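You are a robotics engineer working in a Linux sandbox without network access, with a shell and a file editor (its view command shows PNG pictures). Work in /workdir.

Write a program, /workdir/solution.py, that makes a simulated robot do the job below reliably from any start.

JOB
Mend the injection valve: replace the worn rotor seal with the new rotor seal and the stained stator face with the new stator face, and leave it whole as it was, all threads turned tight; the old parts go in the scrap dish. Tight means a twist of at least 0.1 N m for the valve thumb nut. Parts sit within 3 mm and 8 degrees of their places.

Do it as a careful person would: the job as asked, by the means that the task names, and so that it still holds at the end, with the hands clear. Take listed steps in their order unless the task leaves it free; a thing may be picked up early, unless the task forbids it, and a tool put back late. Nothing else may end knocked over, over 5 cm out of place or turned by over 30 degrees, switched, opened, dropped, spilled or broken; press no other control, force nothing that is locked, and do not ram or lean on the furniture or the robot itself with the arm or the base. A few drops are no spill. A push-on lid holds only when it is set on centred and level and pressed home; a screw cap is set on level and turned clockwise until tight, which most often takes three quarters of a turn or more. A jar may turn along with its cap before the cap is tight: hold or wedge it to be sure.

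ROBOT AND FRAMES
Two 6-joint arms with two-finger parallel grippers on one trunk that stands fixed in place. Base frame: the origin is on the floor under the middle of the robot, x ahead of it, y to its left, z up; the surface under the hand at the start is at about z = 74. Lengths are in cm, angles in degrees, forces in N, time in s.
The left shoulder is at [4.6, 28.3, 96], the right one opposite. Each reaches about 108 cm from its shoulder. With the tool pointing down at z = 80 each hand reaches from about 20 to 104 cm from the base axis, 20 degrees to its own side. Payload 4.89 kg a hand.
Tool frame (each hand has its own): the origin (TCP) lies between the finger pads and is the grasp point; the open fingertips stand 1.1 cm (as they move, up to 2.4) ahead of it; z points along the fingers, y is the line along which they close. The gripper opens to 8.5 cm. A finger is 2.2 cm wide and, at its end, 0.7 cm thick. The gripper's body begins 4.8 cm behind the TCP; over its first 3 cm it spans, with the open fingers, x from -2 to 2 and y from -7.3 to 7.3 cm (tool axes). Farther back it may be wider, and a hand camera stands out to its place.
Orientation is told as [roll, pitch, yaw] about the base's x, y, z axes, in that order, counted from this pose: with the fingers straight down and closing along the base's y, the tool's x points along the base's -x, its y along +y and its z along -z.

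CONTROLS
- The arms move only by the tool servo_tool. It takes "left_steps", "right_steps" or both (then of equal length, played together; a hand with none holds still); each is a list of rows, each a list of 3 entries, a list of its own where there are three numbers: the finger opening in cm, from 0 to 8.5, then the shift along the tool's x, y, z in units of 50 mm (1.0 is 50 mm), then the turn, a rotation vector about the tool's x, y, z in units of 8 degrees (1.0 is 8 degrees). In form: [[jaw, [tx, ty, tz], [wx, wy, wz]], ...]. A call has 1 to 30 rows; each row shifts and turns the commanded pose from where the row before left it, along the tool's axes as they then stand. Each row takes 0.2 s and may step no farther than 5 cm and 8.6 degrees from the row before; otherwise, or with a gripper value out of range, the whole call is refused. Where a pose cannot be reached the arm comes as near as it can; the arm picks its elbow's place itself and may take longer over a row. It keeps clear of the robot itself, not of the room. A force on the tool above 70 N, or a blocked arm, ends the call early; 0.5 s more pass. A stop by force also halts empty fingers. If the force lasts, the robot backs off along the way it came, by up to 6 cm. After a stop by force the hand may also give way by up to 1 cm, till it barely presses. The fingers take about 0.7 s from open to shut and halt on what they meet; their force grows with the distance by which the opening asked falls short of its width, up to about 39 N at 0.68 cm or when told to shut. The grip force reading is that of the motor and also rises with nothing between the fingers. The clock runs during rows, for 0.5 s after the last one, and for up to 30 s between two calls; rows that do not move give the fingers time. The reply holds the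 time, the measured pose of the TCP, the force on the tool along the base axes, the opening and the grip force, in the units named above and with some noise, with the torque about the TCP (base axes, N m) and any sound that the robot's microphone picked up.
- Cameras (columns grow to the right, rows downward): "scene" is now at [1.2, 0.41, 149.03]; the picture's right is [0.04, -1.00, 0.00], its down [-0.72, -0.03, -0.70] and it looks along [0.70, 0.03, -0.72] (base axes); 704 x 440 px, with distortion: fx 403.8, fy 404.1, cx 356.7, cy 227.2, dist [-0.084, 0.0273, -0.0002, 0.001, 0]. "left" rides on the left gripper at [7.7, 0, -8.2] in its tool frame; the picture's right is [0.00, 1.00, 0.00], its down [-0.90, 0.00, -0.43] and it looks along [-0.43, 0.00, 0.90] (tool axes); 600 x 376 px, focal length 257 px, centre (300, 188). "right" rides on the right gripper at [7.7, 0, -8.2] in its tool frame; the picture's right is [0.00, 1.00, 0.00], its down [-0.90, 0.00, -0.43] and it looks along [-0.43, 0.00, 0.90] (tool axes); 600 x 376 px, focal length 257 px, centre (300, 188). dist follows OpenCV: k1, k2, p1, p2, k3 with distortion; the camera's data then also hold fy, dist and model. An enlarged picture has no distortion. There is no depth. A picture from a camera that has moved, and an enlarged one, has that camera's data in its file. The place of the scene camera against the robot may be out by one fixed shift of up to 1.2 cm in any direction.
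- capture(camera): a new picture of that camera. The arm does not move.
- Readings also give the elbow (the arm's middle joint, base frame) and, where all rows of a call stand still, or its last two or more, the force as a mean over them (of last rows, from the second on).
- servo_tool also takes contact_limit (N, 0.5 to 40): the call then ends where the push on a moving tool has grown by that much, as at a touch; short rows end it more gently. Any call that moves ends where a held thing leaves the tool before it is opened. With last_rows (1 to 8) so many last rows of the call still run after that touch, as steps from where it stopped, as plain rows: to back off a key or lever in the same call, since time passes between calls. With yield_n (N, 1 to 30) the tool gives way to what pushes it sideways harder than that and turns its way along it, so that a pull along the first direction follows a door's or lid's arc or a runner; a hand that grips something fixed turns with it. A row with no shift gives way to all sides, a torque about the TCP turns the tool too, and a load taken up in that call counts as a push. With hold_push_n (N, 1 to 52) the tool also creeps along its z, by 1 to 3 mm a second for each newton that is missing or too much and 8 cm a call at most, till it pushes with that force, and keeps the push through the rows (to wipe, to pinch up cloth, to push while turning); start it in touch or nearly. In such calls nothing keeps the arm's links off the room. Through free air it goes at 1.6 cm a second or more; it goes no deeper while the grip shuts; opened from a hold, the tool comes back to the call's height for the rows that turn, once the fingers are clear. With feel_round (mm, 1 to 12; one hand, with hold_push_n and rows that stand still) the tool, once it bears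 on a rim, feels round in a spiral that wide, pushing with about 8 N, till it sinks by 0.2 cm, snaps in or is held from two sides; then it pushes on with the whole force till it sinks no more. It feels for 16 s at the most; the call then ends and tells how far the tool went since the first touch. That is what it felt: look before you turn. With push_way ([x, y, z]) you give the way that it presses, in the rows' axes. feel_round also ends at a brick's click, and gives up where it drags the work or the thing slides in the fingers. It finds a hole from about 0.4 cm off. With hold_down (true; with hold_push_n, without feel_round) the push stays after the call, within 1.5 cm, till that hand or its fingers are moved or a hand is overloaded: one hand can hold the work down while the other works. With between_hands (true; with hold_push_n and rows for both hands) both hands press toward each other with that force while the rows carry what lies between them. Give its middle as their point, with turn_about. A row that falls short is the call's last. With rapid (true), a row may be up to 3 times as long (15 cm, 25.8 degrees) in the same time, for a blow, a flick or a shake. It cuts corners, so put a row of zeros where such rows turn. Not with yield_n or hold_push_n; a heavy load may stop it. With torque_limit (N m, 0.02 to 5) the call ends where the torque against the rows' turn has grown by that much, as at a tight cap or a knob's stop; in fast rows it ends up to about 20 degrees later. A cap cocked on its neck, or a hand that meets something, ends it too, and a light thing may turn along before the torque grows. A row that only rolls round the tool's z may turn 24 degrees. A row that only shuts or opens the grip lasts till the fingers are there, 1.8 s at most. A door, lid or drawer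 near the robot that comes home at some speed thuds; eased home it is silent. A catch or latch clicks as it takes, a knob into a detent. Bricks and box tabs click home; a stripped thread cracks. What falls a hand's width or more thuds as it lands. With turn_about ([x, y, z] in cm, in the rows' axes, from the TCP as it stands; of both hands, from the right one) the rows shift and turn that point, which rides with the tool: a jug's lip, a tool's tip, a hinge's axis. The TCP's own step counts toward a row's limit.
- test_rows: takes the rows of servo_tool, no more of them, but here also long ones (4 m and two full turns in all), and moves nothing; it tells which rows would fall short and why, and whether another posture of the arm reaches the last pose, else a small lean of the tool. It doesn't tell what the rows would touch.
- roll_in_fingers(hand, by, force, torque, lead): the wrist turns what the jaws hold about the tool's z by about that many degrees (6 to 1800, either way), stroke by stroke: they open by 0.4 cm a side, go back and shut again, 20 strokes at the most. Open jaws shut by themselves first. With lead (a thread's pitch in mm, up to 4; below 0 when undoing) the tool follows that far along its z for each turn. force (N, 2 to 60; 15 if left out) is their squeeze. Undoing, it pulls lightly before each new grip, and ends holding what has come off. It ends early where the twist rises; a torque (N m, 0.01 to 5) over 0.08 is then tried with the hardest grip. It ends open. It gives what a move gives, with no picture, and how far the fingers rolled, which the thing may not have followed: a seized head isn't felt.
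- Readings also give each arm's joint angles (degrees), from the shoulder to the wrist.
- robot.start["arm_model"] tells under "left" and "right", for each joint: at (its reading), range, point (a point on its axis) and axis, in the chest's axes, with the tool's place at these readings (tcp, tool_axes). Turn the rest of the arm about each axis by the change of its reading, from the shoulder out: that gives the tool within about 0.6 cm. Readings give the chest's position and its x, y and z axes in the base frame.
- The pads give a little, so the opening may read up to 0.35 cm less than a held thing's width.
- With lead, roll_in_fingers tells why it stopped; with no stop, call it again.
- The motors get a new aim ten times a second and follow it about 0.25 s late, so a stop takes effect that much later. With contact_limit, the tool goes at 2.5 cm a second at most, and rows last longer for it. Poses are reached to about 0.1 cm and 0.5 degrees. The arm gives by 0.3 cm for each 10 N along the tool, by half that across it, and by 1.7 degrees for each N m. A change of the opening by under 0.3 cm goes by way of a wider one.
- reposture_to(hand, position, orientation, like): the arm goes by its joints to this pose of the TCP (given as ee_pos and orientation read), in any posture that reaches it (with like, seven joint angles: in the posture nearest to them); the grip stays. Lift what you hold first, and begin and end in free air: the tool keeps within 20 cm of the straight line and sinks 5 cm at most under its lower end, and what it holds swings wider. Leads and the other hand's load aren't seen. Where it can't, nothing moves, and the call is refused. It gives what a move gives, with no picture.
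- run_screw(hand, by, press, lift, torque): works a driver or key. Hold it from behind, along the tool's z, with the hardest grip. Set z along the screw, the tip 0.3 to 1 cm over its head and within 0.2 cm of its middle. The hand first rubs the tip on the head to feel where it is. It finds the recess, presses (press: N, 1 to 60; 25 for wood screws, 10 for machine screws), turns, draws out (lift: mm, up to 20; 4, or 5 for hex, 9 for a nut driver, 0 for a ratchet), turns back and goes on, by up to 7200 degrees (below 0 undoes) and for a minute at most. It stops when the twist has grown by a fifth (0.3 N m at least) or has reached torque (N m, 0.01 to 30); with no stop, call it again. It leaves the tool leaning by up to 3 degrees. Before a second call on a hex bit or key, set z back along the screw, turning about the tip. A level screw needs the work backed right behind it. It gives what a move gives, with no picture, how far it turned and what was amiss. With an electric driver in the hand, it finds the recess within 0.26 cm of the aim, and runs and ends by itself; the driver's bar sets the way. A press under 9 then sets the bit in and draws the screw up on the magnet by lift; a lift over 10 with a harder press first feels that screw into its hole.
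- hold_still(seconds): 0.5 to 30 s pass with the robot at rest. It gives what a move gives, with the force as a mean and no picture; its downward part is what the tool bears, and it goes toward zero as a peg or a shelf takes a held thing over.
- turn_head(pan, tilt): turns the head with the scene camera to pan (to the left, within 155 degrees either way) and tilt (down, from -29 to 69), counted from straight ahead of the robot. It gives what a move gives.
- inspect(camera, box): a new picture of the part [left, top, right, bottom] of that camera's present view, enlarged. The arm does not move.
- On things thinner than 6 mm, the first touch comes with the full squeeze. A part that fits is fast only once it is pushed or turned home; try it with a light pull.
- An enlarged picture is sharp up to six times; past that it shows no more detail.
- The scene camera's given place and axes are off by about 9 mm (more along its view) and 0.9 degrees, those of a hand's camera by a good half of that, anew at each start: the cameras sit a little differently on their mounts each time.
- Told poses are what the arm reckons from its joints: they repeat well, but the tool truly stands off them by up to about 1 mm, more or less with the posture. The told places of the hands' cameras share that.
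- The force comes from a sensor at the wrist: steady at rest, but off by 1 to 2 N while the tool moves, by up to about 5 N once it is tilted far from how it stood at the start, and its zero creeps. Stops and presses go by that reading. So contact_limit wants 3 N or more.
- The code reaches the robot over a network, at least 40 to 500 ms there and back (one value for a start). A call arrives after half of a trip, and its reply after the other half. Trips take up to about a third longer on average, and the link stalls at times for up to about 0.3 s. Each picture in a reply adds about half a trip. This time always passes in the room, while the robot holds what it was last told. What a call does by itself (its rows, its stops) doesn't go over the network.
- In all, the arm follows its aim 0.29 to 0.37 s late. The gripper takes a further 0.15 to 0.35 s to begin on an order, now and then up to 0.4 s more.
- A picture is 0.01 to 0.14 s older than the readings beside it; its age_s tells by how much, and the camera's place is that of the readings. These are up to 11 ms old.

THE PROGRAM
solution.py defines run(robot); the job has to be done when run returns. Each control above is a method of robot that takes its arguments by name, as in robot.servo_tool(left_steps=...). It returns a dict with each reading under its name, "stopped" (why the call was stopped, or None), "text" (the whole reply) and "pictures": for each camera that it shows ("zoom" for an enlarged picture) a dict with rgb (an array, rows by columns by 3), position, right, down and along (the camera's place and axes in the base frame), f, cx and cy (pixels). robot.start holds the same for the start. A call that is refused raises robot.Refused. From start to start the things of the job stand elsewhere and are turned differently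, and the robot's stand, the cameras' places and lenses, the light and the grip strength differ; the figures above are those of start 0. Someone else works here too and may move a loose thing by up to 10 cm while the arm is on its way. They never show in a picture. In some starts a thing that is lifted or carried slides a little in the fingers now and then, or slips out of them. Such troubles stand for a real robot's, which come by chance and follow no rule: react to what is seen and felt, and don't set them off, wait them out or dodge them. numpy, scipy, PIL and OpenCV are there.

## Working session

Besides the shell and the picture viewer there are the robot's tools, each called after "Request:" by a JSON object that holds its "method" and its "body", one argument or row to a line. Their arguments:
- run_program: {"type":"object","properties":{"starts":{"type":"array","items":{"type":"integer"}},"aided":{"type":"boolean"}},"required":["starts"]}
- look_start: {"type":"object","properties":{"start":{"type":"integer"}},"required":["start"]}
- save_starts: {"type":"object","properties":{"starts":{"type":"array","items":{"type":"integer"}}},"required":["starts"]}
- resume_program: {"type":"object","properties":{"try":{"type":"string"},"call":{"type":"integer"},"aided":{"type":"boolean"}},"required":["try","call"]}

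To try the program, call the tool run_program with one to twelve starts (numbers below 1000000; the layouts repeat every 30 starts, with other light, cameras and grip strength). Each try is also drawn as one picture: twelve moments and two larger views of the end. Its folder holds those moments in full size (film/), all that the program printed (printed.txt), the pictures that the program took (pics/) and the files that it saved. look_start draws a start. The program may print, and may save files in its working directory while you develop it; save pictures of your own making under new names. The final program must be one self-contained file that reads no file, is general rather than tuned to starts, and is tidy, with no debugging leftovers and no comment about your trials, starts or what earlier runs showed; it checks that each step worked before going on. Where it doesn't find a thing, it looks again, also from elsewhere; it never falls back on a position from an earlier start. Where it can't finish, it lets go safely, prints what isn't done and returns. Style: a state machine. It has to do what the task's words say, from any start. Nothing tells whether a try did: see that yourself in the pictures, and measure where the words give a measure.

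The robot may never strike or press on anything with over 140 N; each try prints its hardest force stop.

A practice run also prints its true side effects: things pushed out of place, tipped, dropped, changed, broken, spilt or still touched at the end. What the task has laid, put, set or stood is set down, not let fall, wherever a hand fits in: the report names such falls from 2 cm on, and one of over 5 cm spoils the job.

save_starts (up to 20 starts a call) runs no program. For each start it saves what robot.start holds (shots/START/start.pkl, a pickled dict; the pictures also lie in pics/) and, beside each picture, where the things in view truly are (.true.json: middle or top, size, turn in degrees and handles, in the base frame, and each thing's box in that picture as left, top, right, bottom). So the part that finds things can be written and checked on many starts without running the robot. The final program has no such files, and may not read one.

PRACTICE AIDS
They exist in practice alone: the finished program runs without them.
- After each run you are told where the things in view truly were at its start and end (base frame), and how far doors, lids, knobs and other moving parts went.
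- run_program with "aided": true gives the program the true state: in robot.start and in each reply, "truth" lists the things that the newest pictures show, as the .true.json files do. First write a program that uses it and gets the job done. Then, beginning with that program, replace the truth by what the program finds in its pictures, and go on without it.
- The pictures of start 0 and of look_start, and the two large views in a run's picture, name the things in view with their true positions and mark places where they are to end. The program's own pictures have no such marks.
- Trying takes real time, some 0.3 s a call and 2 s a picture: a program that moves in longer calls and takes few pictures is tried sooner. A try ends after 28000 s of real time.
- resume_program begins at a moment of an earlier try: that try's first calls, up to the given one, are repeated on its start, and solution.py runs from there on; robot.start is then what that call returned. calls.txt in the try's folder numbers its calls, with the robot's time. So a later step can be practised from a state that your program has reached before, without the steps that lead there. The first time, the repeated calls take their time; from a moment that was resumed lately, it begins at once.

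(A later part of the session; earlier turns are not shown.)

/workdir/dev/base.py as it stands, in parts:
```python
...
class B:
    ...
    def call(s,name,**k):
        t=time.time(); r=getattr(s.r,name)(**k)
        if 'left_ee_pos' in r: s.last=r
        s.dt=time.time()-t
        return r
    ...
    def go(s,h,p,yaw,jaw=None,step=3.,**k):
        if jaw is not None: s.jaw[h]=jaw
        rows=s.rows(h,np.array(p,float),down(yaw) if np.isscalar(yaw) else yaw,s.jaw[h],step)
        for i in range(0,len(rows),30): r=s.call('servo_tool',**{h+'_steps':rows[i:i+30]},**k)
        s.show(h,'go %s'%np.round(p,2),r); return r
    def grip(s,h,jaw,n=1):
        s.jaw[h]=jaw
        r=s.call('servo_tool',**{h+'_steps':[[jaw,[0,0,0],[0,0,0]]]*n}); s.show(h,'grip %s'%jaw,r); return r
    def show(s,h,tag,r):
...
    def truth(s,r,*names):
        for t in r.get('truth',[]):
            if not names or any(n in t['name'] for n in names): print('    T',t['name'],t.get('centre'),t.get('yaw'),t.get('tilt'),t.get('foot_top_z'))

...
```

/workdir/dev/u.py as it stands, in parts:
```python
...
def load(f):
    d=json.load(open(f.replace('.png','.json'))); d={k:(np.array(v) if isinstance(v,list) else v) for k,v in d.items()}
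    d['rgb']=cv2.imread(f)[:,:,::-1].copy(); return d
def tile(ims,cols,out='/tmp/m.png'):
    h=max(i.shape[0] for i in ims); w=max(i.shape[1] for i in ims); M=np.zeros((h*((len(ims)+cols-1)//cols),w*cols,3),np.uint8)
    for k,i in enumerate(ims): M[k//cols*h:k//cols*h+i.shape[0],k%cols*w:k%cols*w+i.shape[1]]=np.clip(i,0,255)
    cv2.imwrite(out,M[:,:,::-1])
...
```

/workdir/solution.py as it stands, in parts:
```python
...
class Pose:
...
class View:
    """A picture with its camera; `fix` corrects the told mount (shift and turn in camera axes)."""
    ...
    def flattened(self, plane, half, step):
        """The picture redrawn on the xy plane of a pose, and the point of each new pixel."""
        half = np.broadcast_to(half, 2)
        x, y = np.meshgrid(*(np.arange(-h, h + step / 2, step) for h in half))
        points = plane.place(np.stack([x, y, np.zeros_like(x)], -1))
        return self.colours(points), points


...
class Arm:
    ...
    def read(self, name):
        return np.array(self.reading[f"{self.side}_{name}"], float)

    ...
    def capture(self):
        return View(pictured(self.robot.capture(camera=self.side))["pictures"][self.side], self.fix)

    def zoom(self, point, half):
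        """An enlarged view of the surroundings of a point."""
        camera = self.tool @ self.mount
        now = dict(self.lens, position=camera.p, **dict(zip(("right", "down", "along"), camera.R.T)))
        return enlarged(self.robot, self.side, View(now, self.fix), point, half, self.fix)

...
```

View /workdir/runs/009_start8/film.png

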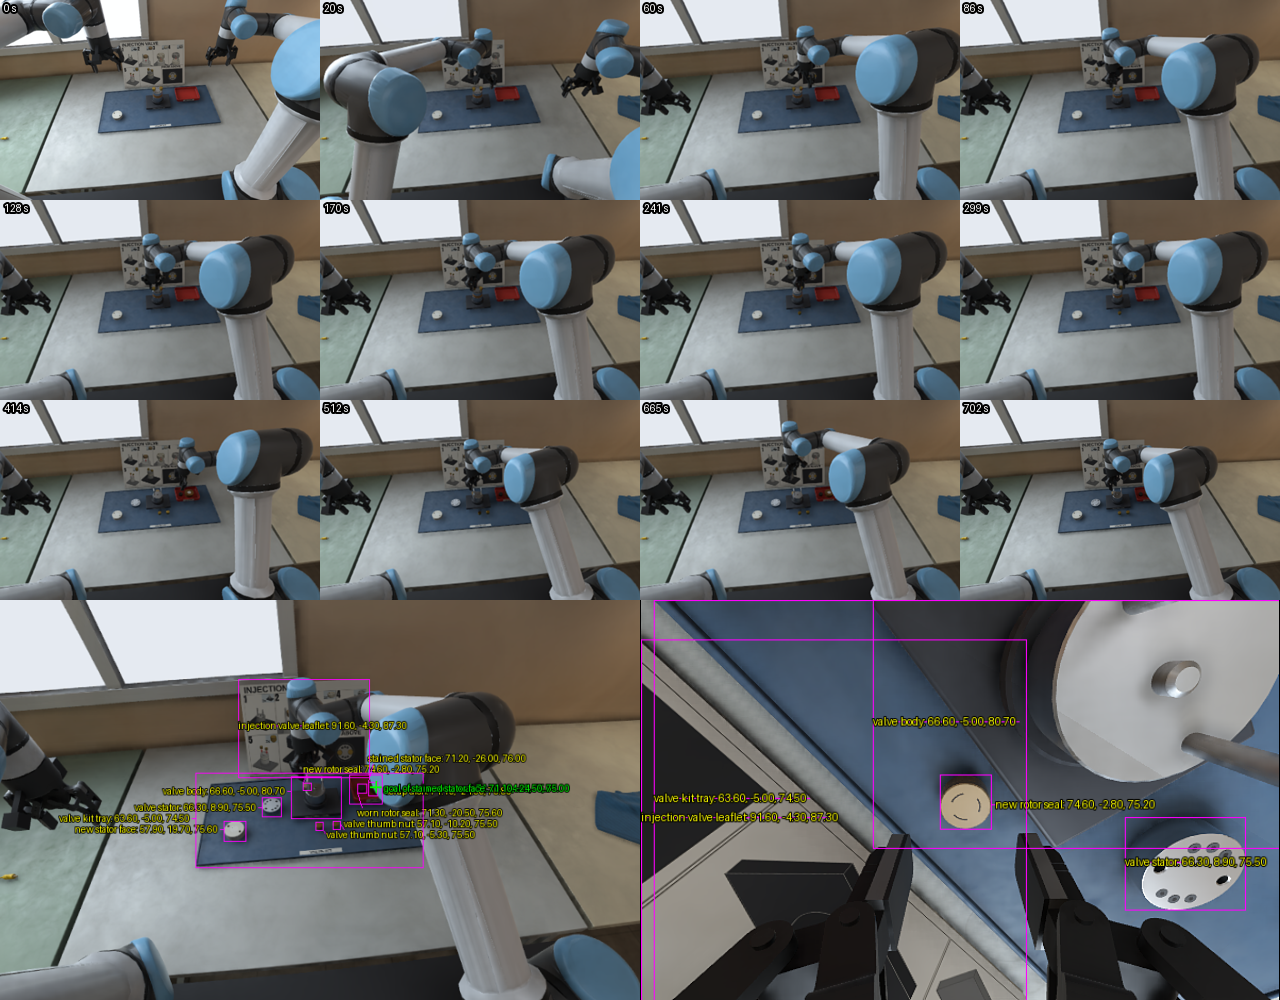

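```bash
cd /workdir && n=$(grep -n 'STATE search new rotor' runs/009_start8/log.txt | head -1 | cut -d: -f1); sed -n "$n,\$p" runs/009_start8/log.txt | grep -v 'STATE\|look\|SETBACK' | awk '{print}' | grep 'space\|stopped' | cut -c1-150 | tail -32; cat dev/base.py; cat dev/u.py; grep -n "stopped in row 11" -A3 runs/009_start0/calls.txt | head; sed -n 1,5p runs/009_start0/calls.txt | cut -c1-200
```

```text
  space -0.4995813217482663 53.06111785718983
    .r t487 n3 c6 [74.68, -2.78, 78.47] [0.1, 0.0, 53.0] e [-0.01  0.01  1.29] F [-0.5, 0.8, 0.6] Mz 0.0 w 4.39 stopped in row 3 (right hand): the for
  space -0.259701994326365 -30.00000000000003
  space -0.4995813217482663 53.021620792321244
    .r t508 n3 c6 [74.75, -2.75, 78.48] [0.1, 0.3, 53.1] e [0.04 0.03 1.3 ] F [0.0, 0.7, 1.0] Mz 0.01 w 4.39 stopped in row 3 (right hand): the force 
  space -0.243870451624554 -30.00000000000003
  space -0.4995813217482663 53.065605879025895
    .r t529 n3 c6 [74.73, -2.81, 78.46] [0.3, -0.1, 53.0] e [ 0.05 -0.02  1.28] F [-0.4, 0.2, 1.3] Mz 0.03 w 4.39 stopped in row 3 (right hand): the f
  space -0.2686871322055051 -30.00000000000003
  space -0.4995813217482663 52.87832535458864
    .r t549 n3 c6 [74.7, -2.79, 78.46] [0.0, 0.1, 52.8] e [ 0.02 -0.02  1.28] F [-0.5, 0.3, 1.5] Mz 0.02 w 4.39 stopped in row 3 (right hand): the for
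  space -0.2744794097197447 -30.00000000000003
  space -0.4995813217482663 53.111076194492085
    .r t570 n3 c6 [74.73, -2.78, 78.48] [0.3, -0.1, 53.2] e [0.04 0.   1.3 ] F [-0.3, 0.1, 1.4] Mz 0.04 w 4.39 stopped in row 3 (right hand): the forc
  space -0.2601201331293863 -30.00000000000003
  space -0.4995813217482663 53.01100840744289
    .r t590 n3 c6 [74.74, -2.8, 78.5] [-0.1, -0.1, 53.1] e [ 0.04 -0.02  1.32] F [0.0, 0.7, 1.1] Mz 0.0 w 4.39 stopped in row 3 (right hand): the forc
  space -0.256299251054692 -30.00000000000003
  space -0.4995813217482663 53.089765668116684
    .r t612 n3 c6 [74.73, -2.8, 78.48] [0.1, 0.1, 53.1] e [ 0.05 -0.02  1.3 ] F [-0.2, 0.7, 1.2] Mz 0.02 w 4.39 stopped in row 3 (right hand): the for
  space -0.2677130439393913 -30.00000000000003
  space -0.4995813217482663 53.1227019572535
    .r t638 n3 c6 [74.74, -2.79, 78.5] [-0.2, 0.3, 52.9] e [0.03 0.02 1.32] F [0.1, 0.8, 1.1] Mz 0.0 w 4.39 stopped in row 3 (right hand): the force o
  space -0.24143499944868285 -30.00000000000003
  space -0.4995813217482663 52.9513429191972
    .r t659 n3 c6 [74.74, -2.78, 78.49] [0.0, 0.1, 53.2] e [ 0.04 -0.02  1.31] F [-0.2, -0.1, 1.3] Mz 0.03 w 4.39 stopped in row 3 (right hand): the f
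  space -0.2505997079066864 -30.00000000000003
  space -0.4995813217482663 52.931528126060726
    .r t680 n3 c6 [74.74, -2.83, 78.46] [0.3, 0.1, 52.9] e [ 0.04 -0.05  1.28] F [0.3, 0.2, 1.4] Mz 0.02 w 4.39 stopped in row 3 (right hand): the for
  space -0.24825506948944742 -30.00000000000003
  space -0.4995813217482663 53.07767288641472
    .r t701 n3 c6 [74.71, -2.76, 78.48] [0.1, 0.1, 53.0] e [0.01 0.02 1.3 ] F [0.0, 0.1, 0.7] Mz -0.01 w 4.39 stopped in row 3 (right hand): the force
import numpy as np, pickle, time
from scipy.spatial.transform import Rotation as Rot
R0=np.diag([-1.,1,-1])
def down(yaw): return Rot.from_euler('z',yaw,degrees=True).as_matrix()@R0
class B:
    def __init__(s,robot):
        s.r=robot; s.last=robot.start; s.jaw={h:8.5 for h in('left','right')}; s.log=[]
    def call(s,name,**k):
        t=time.time(); r=getattr(s.r,name)(**k)
        if 'left_ee_pos' in r: s.last=r
        s.dt=time.time()-t
        return r
    def pose(s,h):
        return np.array(s.last[h+'_ee_pos']), Rot.from_euler('xyz',s.last[h+'_orientation'],degrees=True).as_matrix()@R0
    def rows(s,h,p1,R1,jaw,step=3.,ang=8.):
        p0,R=s.pose(h); rv=Rot.from_matrix(R.T@R1).as_rotvec()
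        n=max(1,int(np.ceil(max(np.linalg.norm(p1-p0)/step,np.degrees(np.linalg.norm(rv))/ang))))
        rows=[]; d=(p1-p0)/n
        for i in range(n):
            rows.append([jaw,list(R.T@d/5),list(np.degrees(rv)/n/8)]); R=R@Rot.from_rotvec(rv/n).as_matrix()
        return rows
    def go(s,h,p,yaw,jaw=None,step=3.,**k):
        if jaw is not None: s.jaw[h]=jaw
        rows=s.rows(h,np.array(p,float),down(yaw) if np.isscalar(yaw) else yaw,s.jaw[h],step)
        for i in range(0,len(rows),30): r=s.call('servo_tool',**{h+'_steps':rows[i:i+30]},**k)
        s.show(h,'go %s'%np.round(p,2),r); return r
    def grip(s,h,jaw,n=1):
        s.jaw[h]=jaw
        r=s.call('servo_tool',**{h+'_steps':[[jaw,[0,0,0],[0,0,0]]]*n}); s.show(h,'grip %s'%jaw,r); return r
    def show(s,h,tag,r):
        extra=[l for l in r['text'].split('\n') if not l.startswith(('left_','right_','chest','head','time','left joints','right joints','stopped'))]
        print(tag,'t',r['time'],'(%.1f)'%s.dt,r[h+'_ee_pos'],r[h+'_orientation'],'F',r[h+'_contact_force'],'M',r[h+'_moment'],'w',r[h+'_grip_width'],r[h+'_grip_force'],(r['stopped'] or '')[:60],extra or '')
    def truth(s,r,*names):
        for t in r.get('truth',[]):
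            if not names or any(n in t['name'] for n in names): print('    T',t['name'],t.get('centre'),t.get('yaw'),t.get('tilt'),t.get('foot_top_z'))

    def zoom(s,h,box=(200,170,400,295)):
        return s.call('inspect',camera=h,box=list(box))
    def go2(s,h,p,yaw,**k):
        s.go(h,p,yaw,**k)
        for i in range(3):
            e=np.array(p)-s.pose(h)[0]
            if np.linalg.norm(e[:2])<0.05: break
            s.go(h,s.pose(h)[0]+0.7*e,yaw)
import json, glob, pickle, time
exec(''.join(open(f).read() for f in sorted(glob.glob('/workdir/src/[a-c]_*.py'))))
def load(f):
    d=json.load(open(f.replace('.png','.json'))); d={k:(np.array(v) if isinstance(v,list) else v) for k,v in d.items()}
    d['rgb']=cv2.imread(f)[:,:,::-1].copy(); return d
def tile(ims,cols,out='/tmp/m.png'):
    h=max(i.shape[0] for i in ims); w=max(i.shape[1] for i in ims); M=np.zeros((h*((len(ims)+cols-1)//cols),w*cols,3),np.uint8)
    for k,i in enumerate(ims): M[k//cols*h:k//cols*h+i.shape[0],k%cols*w:k%cols*w+i.shape[1]]=np.clip(i,0,255)
    cv2.imwrite(out,M[:,:,::-1])
def draw(v,shape,pose,im=None,col=(255,0,255)):
    im=np.ascontiguousarray(v.image.astype(np.uint8)) if im is None else im
    for x,y,z,r,_,_ in shape.circles:
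        for u in v.project(pose.place([x,y,z]+r*heading(np.arange(0,360,10.)))): cv2.circle(im,(int(u[0]),int(u[1])),1,col,-1)
    return im
1 2.4 s servo_tool
2 5.2 s servo_tool
3 5.5 s capture
4 5.8 s inspect
5 6.2 s inspect
```

```bash
cd /workdir && python3 - <<'E'
import json,glob
for s in range(15):
    f=glob.glob(f'shots/{s}/pics/*scene.true.json')
    d=json.load(open(f[0]))
    d=d if isinstance(d,list) else d.get('things',d)
    v=[t for t in d if t['name']=='valve stator'][0]
    for t in d:
        if 'leaflet' in t['name']: print(s,v['centre'],{k:t[k] for k in t if k not in('name','box')})
E
cp solution.py /tmp/sol_keep.py
cat dev/base.py > solution.py; cat >> solution.py <<'E'
def run(robot):
    b=B(robot)
    b.go('left',[42,45,103],0)
    robot.turn_head(pan=0,tilt=20)
    for yaw,jaw in ((0,8.5),(0,7.4),(0,5.8),(0,4.4),(0,3.0),(0,0),(90,3.0)):
        b.go('right',[70,-2,115],yaw,jaw=jaw); b.grip('right',jaw,3)
        robot.inspect(camera='scene',box=[250,120,470,258])
    robot.capture(camera='scene')
E
```

```text
5 [71.5, 10.0, 84.5] {'centre': [96.4, 11.1, 87.3], 'size': [42.0, 19.3, 26.5], 'yaw': -92.0, 'tilt': 0, 'foot_top_z': [74.0, 100.5]}
9 [66.5, -10.0, 84.5] {'centre': [91.5, -12.2, 87.3], 'size': [42.0, 19.3, 26.5], 'yaw': -91.0, 'tilt': 0, 'foot_top_z': [74.0, 100.5]}
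13 [71.5, 5.0, 84.5] {'centre': [96.9, 16.8, 87.3], 'size': [42.0, 19.3, 26.5], 'yaw': -89.0, 'tilt': 0, 'foot_top_z': [74.0, 100.5]}
```

Request:
{"method": "run_program", "body": {
  "starts": [8],
  "aided": true
}}

```text
start 8: the program ran to its end; ended at 37 s after 24 calls; force stops 0; side effects: none; picture: runs/010_start8/film.png
truly, at the start (base frame, cm): new rotor seal middle [75.8, -5.5, 75.2], turned 4.0 degrees; new stator face middle [57.9, 19.7, 75.6], turned 57.0 degrees; valve stator middle [66.5, -5.0, 84.5], turned -90.0 degrees; valve thumb nut middle [66.5, -2.9, 86.4], turned -90.0 degrees; valve thumb nut middle [66.5, -7.1, 86.4], turned -90.0 degrees; stained stator face middle [66.5, -5.0, 82.6], turned -90.0 degrees; scrap dish top [71.0, -24.5, 75.0], turned -90.0 degrees; scrap dish middle [71.0, -24.5, 75.8], turned -90.0 degrees; valve body middle [66.5, -5.0, 80.7], turned -90.0 degrees; valve kit tray middle [63.5, -5.0, 74.5], turned -90.0 degrees
truly, at the end (base frame, cm): new rotor seal middle [75.8, -5.5, 75.2], turned 4.0 degrees; new stator face middle [57.9, 19.7, 75.6], turned 57.0 degrees; valve stator middle [66.5, -5.0, 84.5], turned -90.0 degrees; valve thumb nut middle [66.5, -2.9, 86.4], turned -90.0 degrees; valve thumb nut middle [66.5, -7.1, 86.4], turned -90.0 degrees; stained stator face middle [66.5, -5.0, 82.6], turned -90.0 degrees; scrap dish top [71.0, -24.5, 75.0], turned -90.0 degrees; valve body middle [66.5, -5.0, 80.7], turned -90.0 degrees; injection valve leaflet middle [91.6, -4.3, 87.3], turned -91.0 degrees; valve kit tray middle [63.5, -5.0, 74.5], turned -90.0 degrees
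go [ 42  45 103] t 3.1 (2.7) [41.97, 44.95, 103.05] [-0.2, 0.0, 0.0] F [0.4, -0.5, 0.4] M [0.08, 0.04, 0.0] w 8.52 0.1  
go [ 70  -2 115] t 8.4 (3.0) [70.01, -1.97, 115.1] [-0.3, -0.1, 0.1] F [0.2, 0.5, -0.3] M [-0.06, 0.03, -0.01] w 8.52 0.1  
grip 8.5 t 10.0 (1.9) [70.02, -2.0, 115.06] [-0.2, 0.0, 0.1] F [0.1, 0.8, -0.4] M [-0.11, 0.0, -0.01] w 8.52 0.0  
go [ 70  -2 115] t 12.4 (1.7) [70.0, -2.01, 115.03] [0.3, 0.0, 0.1] F [0.1, 0.7, -0.4] M [-0.09, 0.0, 0.01] w 7.44 0.0  
grip 7.4 t 14.2 (1.4) [70.0, -2.01, 115.03] [0.3, 0.0, 0.1] F [0.0, 0.5, -0.4] M [-0.07, 0.01, -0.01] w 7.44 0.1  
go [ 70  -2 115] t 16.5 (1.7) [70.02, -2.0, 114.94] [-0.2, 0.0, -0.3] F [0.0, 0.5, -0.1] M [-0.08, -0.02, 0.0] w 5.81 0.1  
grip 5.8 t 18.2 (1.3) [70.02, -2.0, 114.94] [-0.2, 0.0, -0.3] F [0.1, 0.7, 0.1] M [-0.1, -0.01, 0.0] w 5.81 0.0  
go [ 70  -2 115] t 20.6 (1.5) [70.02, -2.01, 115.02] [0.3, 0.0, 0.2] F [-0.1, 0.5, 0.2] M [-0.08, -0.04, -0.01] w 4.39 0.0  
grip 4.4 t 22.2 (1.6) [70.02, -2.01, 115.02] [0.3, 0.0, 0.2] F [0.1, 0.8, 0.1] M [-0.1, 0.0, -0.01] w 4.39 0.0  
go [ 70  -2 115] t 24.6 (1.5) [70.01, -2.0, 115.02] [-0.2, 0.0, -0.3] F [0.0, 0.7, -0.2] M [-0.11, -0.02, 0.01] w 3.0 0.1  
grip 3.0 t 26.2 (1.3) [70.01, -2.0, 115.02] [-0.2, 0.0, -0.3] F [0.2, 0.9, 0.1] M [-0.15, 0.02, 0.0] w 3.0 0.0  
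go [ 70  -2 115] t 28.6 (1.8) [70.01, -1.98, 114.97] [0.2, 0.0, 0.1] F [0.2, 0.6, -0.2] M [-0.08, 0.02, 0.0] w 0.0 21.4  
grip 0 t 30.3 (1.6) [70.01, -1.99, 114.97] [0.2, 0.0, 0.1] F [0.0, 0.7, -0.2] M [-0.1, -0.01, 0.0] w 0.0 21.4  
go [ 70  -2 115] t 34.3 (3.4) [70.02, -1.97, 115.02] [0.3, -0.1, 89.9] F [-0.4, 0.7, 0.0] M [-0.09, -0.07, 0.0] w 3.0 0.0  
grip 3.0 t 36.0 (1.7) [70.01, -1.97, 115.02] [0.3, -0.1, 89.8] F [-0.1, 0.6, -0.2] M [-0.07, -0.04, 0.0] w 3.0 0.1
```

```bash
cd /workdir && cp /tmp/sol_keep.py solution.py && cat > /tmp/g.py <<'E'
exec(open('/workdir/dev/u.py').read())
ims=[]
for f in sorted(glob.glob('/workdir/runs/010_start8/pics/*zoom.png')):
    v=View(load(f))
    R=np.array([[0,-1,0],[0,0,-1],[1,0,0]],float).T
    im,pts=v.flattened(Pose(np.array([70,-2,122.]),R),(12,11),0.05)
    im=np.ascontiguousarray(np.clip(255*(im/255)**0.6,0,255).astype(np.uint8))
    for k in range(-12,13,2):
        cv2.line(im,(int((k+12)*20),0),(int((k+12)*20),5),(255,0,0),1); cv2.putText(im,str(k),(int((k+12)*20)-5,16),0,0.35,(255,0,0))
        for j in range(-4,19,2): cv2.circle(im,(int((k+12)*20),int((18-j)*20)),1,(0,255,0),-1)
    for j in range(-4,19,2): cv2.putText(im,str(j),(0,int((18-j)*20)+3),0,0.35,(255,0,0))
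    ims.append(im)
tile([ims[i] for i in (0,2,3,4,5,6)],3)
E
python3 /tmp/g.py
```

```text
(no output)
```

View /tmp/m.png

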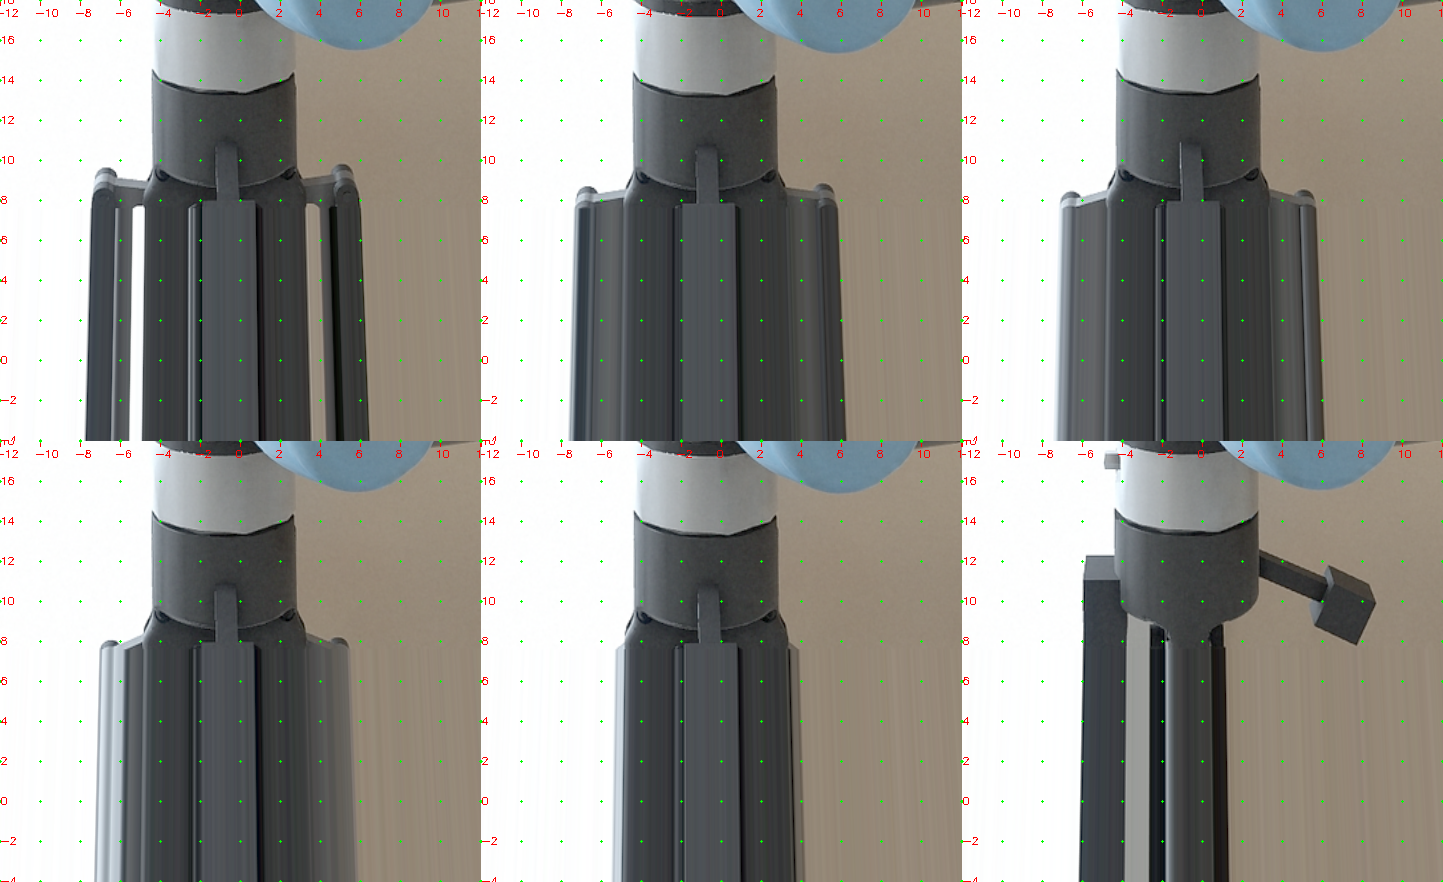

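```bash
cd /workdir && cat dev/base.py > solution.py; cat >> solution.py <<'E'
def run(robot):
    b=B(robot); b.show=lambda *a:None
    b.go('left',[42,45,103],0)
    robot.turn_head(pan=0,tilt=20)
    for yaw,jaw in ((0,7.4),(0,4.4),(0,3.0),(90,3.0),(135,3.0),(180,3.0)):
        b.go('right',[70,-2,125],yaw,jaw=jaw); b.grip('right',jaw,3)
        robot.inspect(camera='scene',box=[240,125,480,275])
E
```

```text
(no output)
```

Request:
{"method": "run_program", "body": {
  "starts": [8]
}}

```text
start 8: the program ran to its end; ended at 31 s after 20 calls; force stops 0; side effects: none; picture: runs/011_start8/film.png
truly, at the start (base frame, cm): new rotor seal middle [75.8, -5.5, 75.2], turned 4.0 degrees; new stator face middle [57.9, 19.7, 75.6], turned 57.0 degrees; valve stator middle [66.5, -5.0, 84.5], turned -90.0 degrees; valve thumb nut middle [66.5, -2.9, 86.4], turned -90.0 degrees; valve thumb nut middle [66.5, -7.1, 86.4], turned -90.0 degrees; stained stator face middle [66.5, -5.0, 82.6], turned -90.0 degrees; scrap dish top [71.0, -24.5, 75.0], turned -90.0 degrees; scrap dish middle [71.0, -24.5, 75.8], turned -90.0 degrees; valve body middle [66.5, -5.0, 80.7], turned -90.0 degrees; valve kit tray middle [63.5, -5.0, 74.5], turned -90.0 degrees
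truly, at the end (base frame, cm): new rotor seal middle [75.8, -5.5, 75.2], turned 4.0 degrees; new stator face middle [57.9, 19.7, 75.6], turned 57.0 degrees; valve stator middle [66.5, -5.0, 84.5], turned -90.0 degrees; valve thumb nut middle [66.5, -2.9, 86.4], turned -90.0 degrees; valve thumb nut middle [66.5, -7.1, 86.4], turned -90.0 degrees; stained stator face middle [66.5, -5.0, 82.6], turned -90.0 degrees; scrap dish top [71.0, -24.5, 75.0], turned -90.0 degrees
```

```bash
cd /workdir && cp /tmp/sol_keep.py solution.py && sed -i 's/010_start8/011_start8/; s/122\./132./; s/for i in (0,2,3,4,5,6)/for i in range(6)/' /tmp/g.py && python3 /tmp/g.py
```

```text
(no output)
```

View /tmp/m.png

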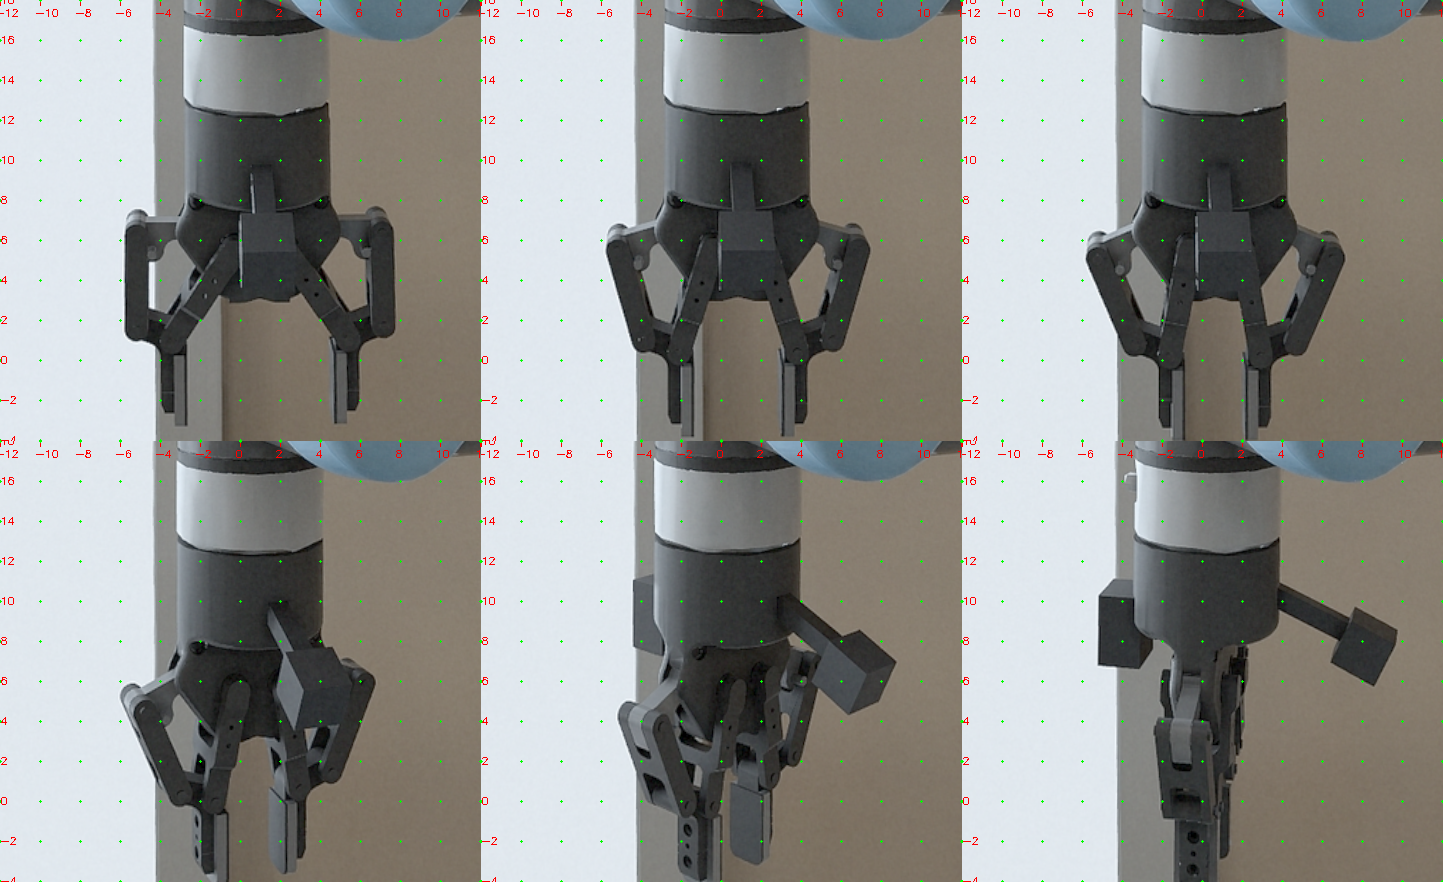

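```bash
cd /workdir && awk '$2>674 && $2<686' runs/009_start0/calls.txt; cat dev/base.py > solution.py; cat >> solution.py <<'E'
def run(robot):
    b=B(robot); h='right'
    def T(): b.truth(robot.inspect(camera=h,box=[200,170,400,295]),'nut')
    T()
    for k in range(3):
        r=b.call('roll_in_fingers',hand=h,by=720,torque=0.2,lead=1,force=15); b.show(h,'rif',r); T()
        if 'twist' in r['text']: break
    b.grip(h,0); b.grip(h,0,4)
    for k in range(8):
        r=b.call('servo_tool',right_steps=[[0,[0,0,0],[0,0,0.5/8]]]+[[0,[0,0,0],[0,0,0]]]*3); print('cw',r[h+'_orientation'][2],r[h+'_moment'][2],end='; ')
    T()
    for k in range(14):
        r=b.call('servo_tool',right_steps=[[0,[0,0,0],[0,0,-1/8]]]+[[0,[0,0,0],[0,0,0]]]*3); print('ccw',r[h+'_orientation'][2],r[h+'_moment'][2],end='; ')
    T()
E
```

```text
412 674.3 s servo_tool
413 676.8 s servo_tool
414 680.8 s servo_tool
415 681.9 s servo_tool
416 683.5 s servo_tool
417 683.7 s inspect
418 684.9 s servo_tool
```

Request:
{"method": "resume_program", "body": {
  "try": "009_start0",
  "call": 415,
  "aided": true
}}

```text
start 0: the program ran to its end; ended at 752 s after 29 calls; force stops 0; side effects: iv nut0 is still touched; picture: runs/012_start0/film.png
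truly, at the start (base frame, cm): new rotor seal middle [70.3, 14.9, 75.2], turned -44.0 degrees; new stator face middle [61.9, 6.8, 75.6], turned 148.0 degrees; valve stator middle [76.5, 0.0, 84.5], turned -90.0 degrees; valve thumb nut middle [76.5, 2.1, 86.4], turned -90.0 degrees; valve thumb nut middle [76.5, -2.1, 86.4], turned -90.0 degrees; stained stator face middle [76.5, 0.0, 82.6], turned -90.0 degrees; scrap dish top [81.0, -19.5, 75.0], turned -90.0 degrees
truly, at the end (base frame, cm): new rotor seal middle [76.4, 0.1, 82.2], turned 31.0 degrees; new stator face middle [76.4, 0.1, 82.6], turned -89.0 degrees; valve stator middle [76.5, 0.0, 84.5], turned -89.0 degrees; valve thumb nut middle [76.4, 2.1, 86.4], turned -102.0 degrees; valve thumb nut middle [65.9, -4.8, 75.5], turned 101.0 degrees; worn rotor seal middle [81.0, -15.6, 75.6], turned -90.0 degrees; stained stator face middle [81.1, -21.1, 76.0], turned -130.0 degrees; scrap dish top [81.0, -19.5, 75.0], turned -90.0 degrees; valve body middle [76.4, 0.0, 80.7], turned -90.0 degrees; valve kit tray middle [73.5, 0.0, 74.5], turned -90.0 degrees; injection valve leaflet middle [101.0, -1.7, 87.3], turned -90.0 degrees; scrap dish middle [81.0, -19.5, 75.8], turned -90.0 degrees
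    T valve thumb nut [76.4, 2.1, 86.5] -85.0 0 [85.6, 87.5]
    T valve thumb nut [65.9, -4.8, 75.5] 101.0 0 [74.6, 76.5]
rif t 711.8 (51.8) [76.45, 2.16, 88.42] [0.1, 0.0, 0.7] F [-0.6, -1.0, -1.4] M [0.14, -0.09, 0.0] w 2.99 0.0 the twist at the wrist rose to the torque asked for ['fingers rolled: 379.0', 'strokes: 4']
    T valve thumb nut [76.4, 2.1, 86.4] -112.0 0 [85.5, 87.4]
    T valve thumb nut [65.9, -4.8, 75.5] 101.0 0 [74.6, 76.5]
grip 0 t 713.5 (2.6) [76.45, 2.16, 88.42] [0.1, 0.0, 0.7] F [-1.6, -1.1, -0.1] M [0.13, -0.12, 0.0] w 1.96 38.3  
grip 0 t 715.2 (4.7) [76.45, 2.16, 88.42] [0.1, 0.0, 0.7] F [-0.6, -1.3, -1.2] M [0.1, -0.08, 0.02] w 1.96 39.0  
cw 0.4 0.1; cw -0.1 0.11; cw -0.6 0.1; cw -1.1 0.1; cw -1.6 0.12; cw -2.1 0.13; cw -2.6 0.11; cw -3.1 0.12;     T valve thumb nut [76.4, 2.1, 86.4] -115.0 0 [85.5, 87.4]
    T valve thumb nut [65.9, -4.8, 75.5] 101.0 0 [74.6, 76.5]
ccw -2.8 -0.07; ccw -1.6 -0.05; ccw -0.7 -0.06; ccw 0.4 -0.06; ccw 1.4 -0.05; ccw 2.3 -0.03; ccw 3.3 -0.02; ccw 4.3 -0.02; ccw 5.5 -0.03; ccw 6.4 -0.03; ccw 7.4 -0.01; ccw 8.4 -0.02; ccw 9.4 0.0; ccw 10.3 -0.02;     T valve thumb nut [76.4, 2.1, 86.4] -103.0 0 [85.5, 87.4]
    T valve thumb nut [65.9, -4.8, 75.5] 101.0 0 [74.6, 76.5]
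```

```bash
cd /workdir && cat dev/base.py > solution.py; cat >> solution.py <<'E'
def run(robot):
    b=B(robot); h='right'; b.show=lambda *a:None
    def T(): b.truth(robot.inspect(camera=h,box=[200,170,400,295]),'nut')
    Z=[0,0,0]
    b.grip(h,0)
    b.call('servo_tool',right_steps=[[0,[0,0,0.1/5/13],[0,0,300/13/8]]]*13)
    b.grip(h,2.9)
    b.call('servo_tool',right_steps=[[2.9,Z,[0,0,-300/13/8]]]*13)
    b.grip(h,0)
    b.call('servo_tool',right_steps=[[0,Z,[0,0,60/4/8]]]*4); T()
    for k in range(42):
        r=b.call('servo_tool',right_steps=[[0,Z,[0,0,(4 if k<20 else 8)/8]]]+[[0,Z,Z]]*2); print(round(r[h+'_orientation'][2]),r[h+'_moment'][2],end='; ')
        extra=[l for l in r['text'].split('\n') if not l.startswith(('left_','right_','chest','head','time','left joints','right joints'))]
        if extra: print(extra)
        if k%14==13: T()
    for k in range(5):
        r=b.call('hold_still',seconds=1); print(r[h+'_moment'][2],end=' ')
    for k in range(6):
        r=b.call('servo_tool',right_steps=[[0,Z,[0,0,-2/8]]]+[[0,Z,Z]]*2); print('ccw',round(r[h+'_orientation'][2]),r[h+'_moment'][2],end='; ')
    b.grip(h,2.9); T()
E
```

```text
(no output)
```

Request:
{"method": "resume_program", "body": {
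  "try": "009_start0",
  "call": 415,
  "aided": true
}}

```text
start 0: the program ran to its end; ended at 777 s after 65 calls; force stops 0; side effects: none; picture: runs/013_start0/film.png
truly, at the start (base frame, cm): new rotor seal middle [70.3, 14.9, 75.2], turned -44.0 degrees; new stator face middle [61.9, 6.8, 75.6], turned 148.0 degrees; valve stator middle [76.5, 0.0, 84.5], turned -90.0 degrees; valve thumb nut middle [76.5, 2.1, 86.4], turned -90.0 degrees; valve thumb nut middle [76.5, -2.1, 86.4], turned -90.0 degrees; stained stator face middle [76.5, 0.0, 82.6], turned -90.0 degrees; scrap dish top [81.0, -19.5, 75.0], turned -90.0 degrees
truly, at the end (base frame, cm): new stator face middle [76.4, 0.1, 82.6], turned -90.0 degrees; valve stator middle [76.4, 0.0, 84.5], turned -90.0 degrees; valve thumb nut middle [76.4, 2.1, 86.4], turned -125.0 degrees; valve thumb nut middle [65.9, -4.8, 75.5], turned 101.0 degrees; worn rotor seal middle [81.0, -15.6, 75.6], turned -90.0 degrees; stained stator face middle [81.1, -21.1, 76.0], turned -130.0 degrees; scrap dish top [81.0, -19.5, 75.0], turned -90.0 degrees; valve body middle [76.4, 0.0, 80.7], turned -90.0 degrees; valve kit tray middle [73.5, 0.0, 74.5], turned -90.0 degrees; injection valve leaflet middle [101.0, -1.7, 87.3], turned -90.0 degrees; scrap dish middle [81.0, -19.5, 75.8], turned -90.0 degrees
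    T valve thumb nut [76.4, 2.1, 86.4] -85.0 0 [85.5, 87.4]
    T valve thumb nut [65.9, -4.8, 75.5] 101.0 0 [74.6, 76.5]
109 0.06; 105 0.06; 101 0.07; 97 0.1; 93 0.1; 89 0.11; 85 0.12; 81 0.17; 77 0.2; 73 0.16; 70 0.18; 66 0.22; 61 0.21; 57 0.17;     T valve thumb nut [76.4, 2.1, 86.4] -126.0 0 [85.5, 87.4]
    T valve thumb nut [65.9, -4.8, 75.5] 101.0 0 [74.6, 76.5]
53 0.18; 49 0.06; 45 0.05; 41 -0.01; 37 0.13; 33 0.13; 25 0.16; 17 0.14; 9 0.13; 1 0.07; -7 0.04; -15 0.12; -22 0.21; -30 0.23;     T valve thumb nut [76.4, 2.1, 86.4] -130.0 0 [85.5, 87.4]
    T valve thumb nut [65.9, -4.8, 75.5] 101.0 0 [74.6, 76.5]
-39 0.22; -47 0.13; -55 0.15; -62 0.18; -70 0.22; -78 0.24; -87 0.18; -95 0.09; -103 0.14; -111 0.22; -118 0.25; -126 0.22; -135 0.16; -143 0.11;     T valve thumb nut [76.4, 2.1, 86.4] -133.0 0 [85.5, 87.4]
    T valve thumb nut [65.9, -4.8, 75.5] 101.0 0 [74.6, 76.5]
-0.05 -0.08 -0.02 -0.06 -0.03 ccw -141 -0.13; ccw -139 -0.14; ccw -137 -0.05; ccw -135 -0.09; ccw -133 -0.19; ccw -131 -0.17;     T valve thumb nut [76.4, 2.1, 86.4] -125.0 0 [85.5, 87.4]
    T valve thumb nut [65.9, -4.8, 75.5] 101.0 0 [74.6, 76.5]
```

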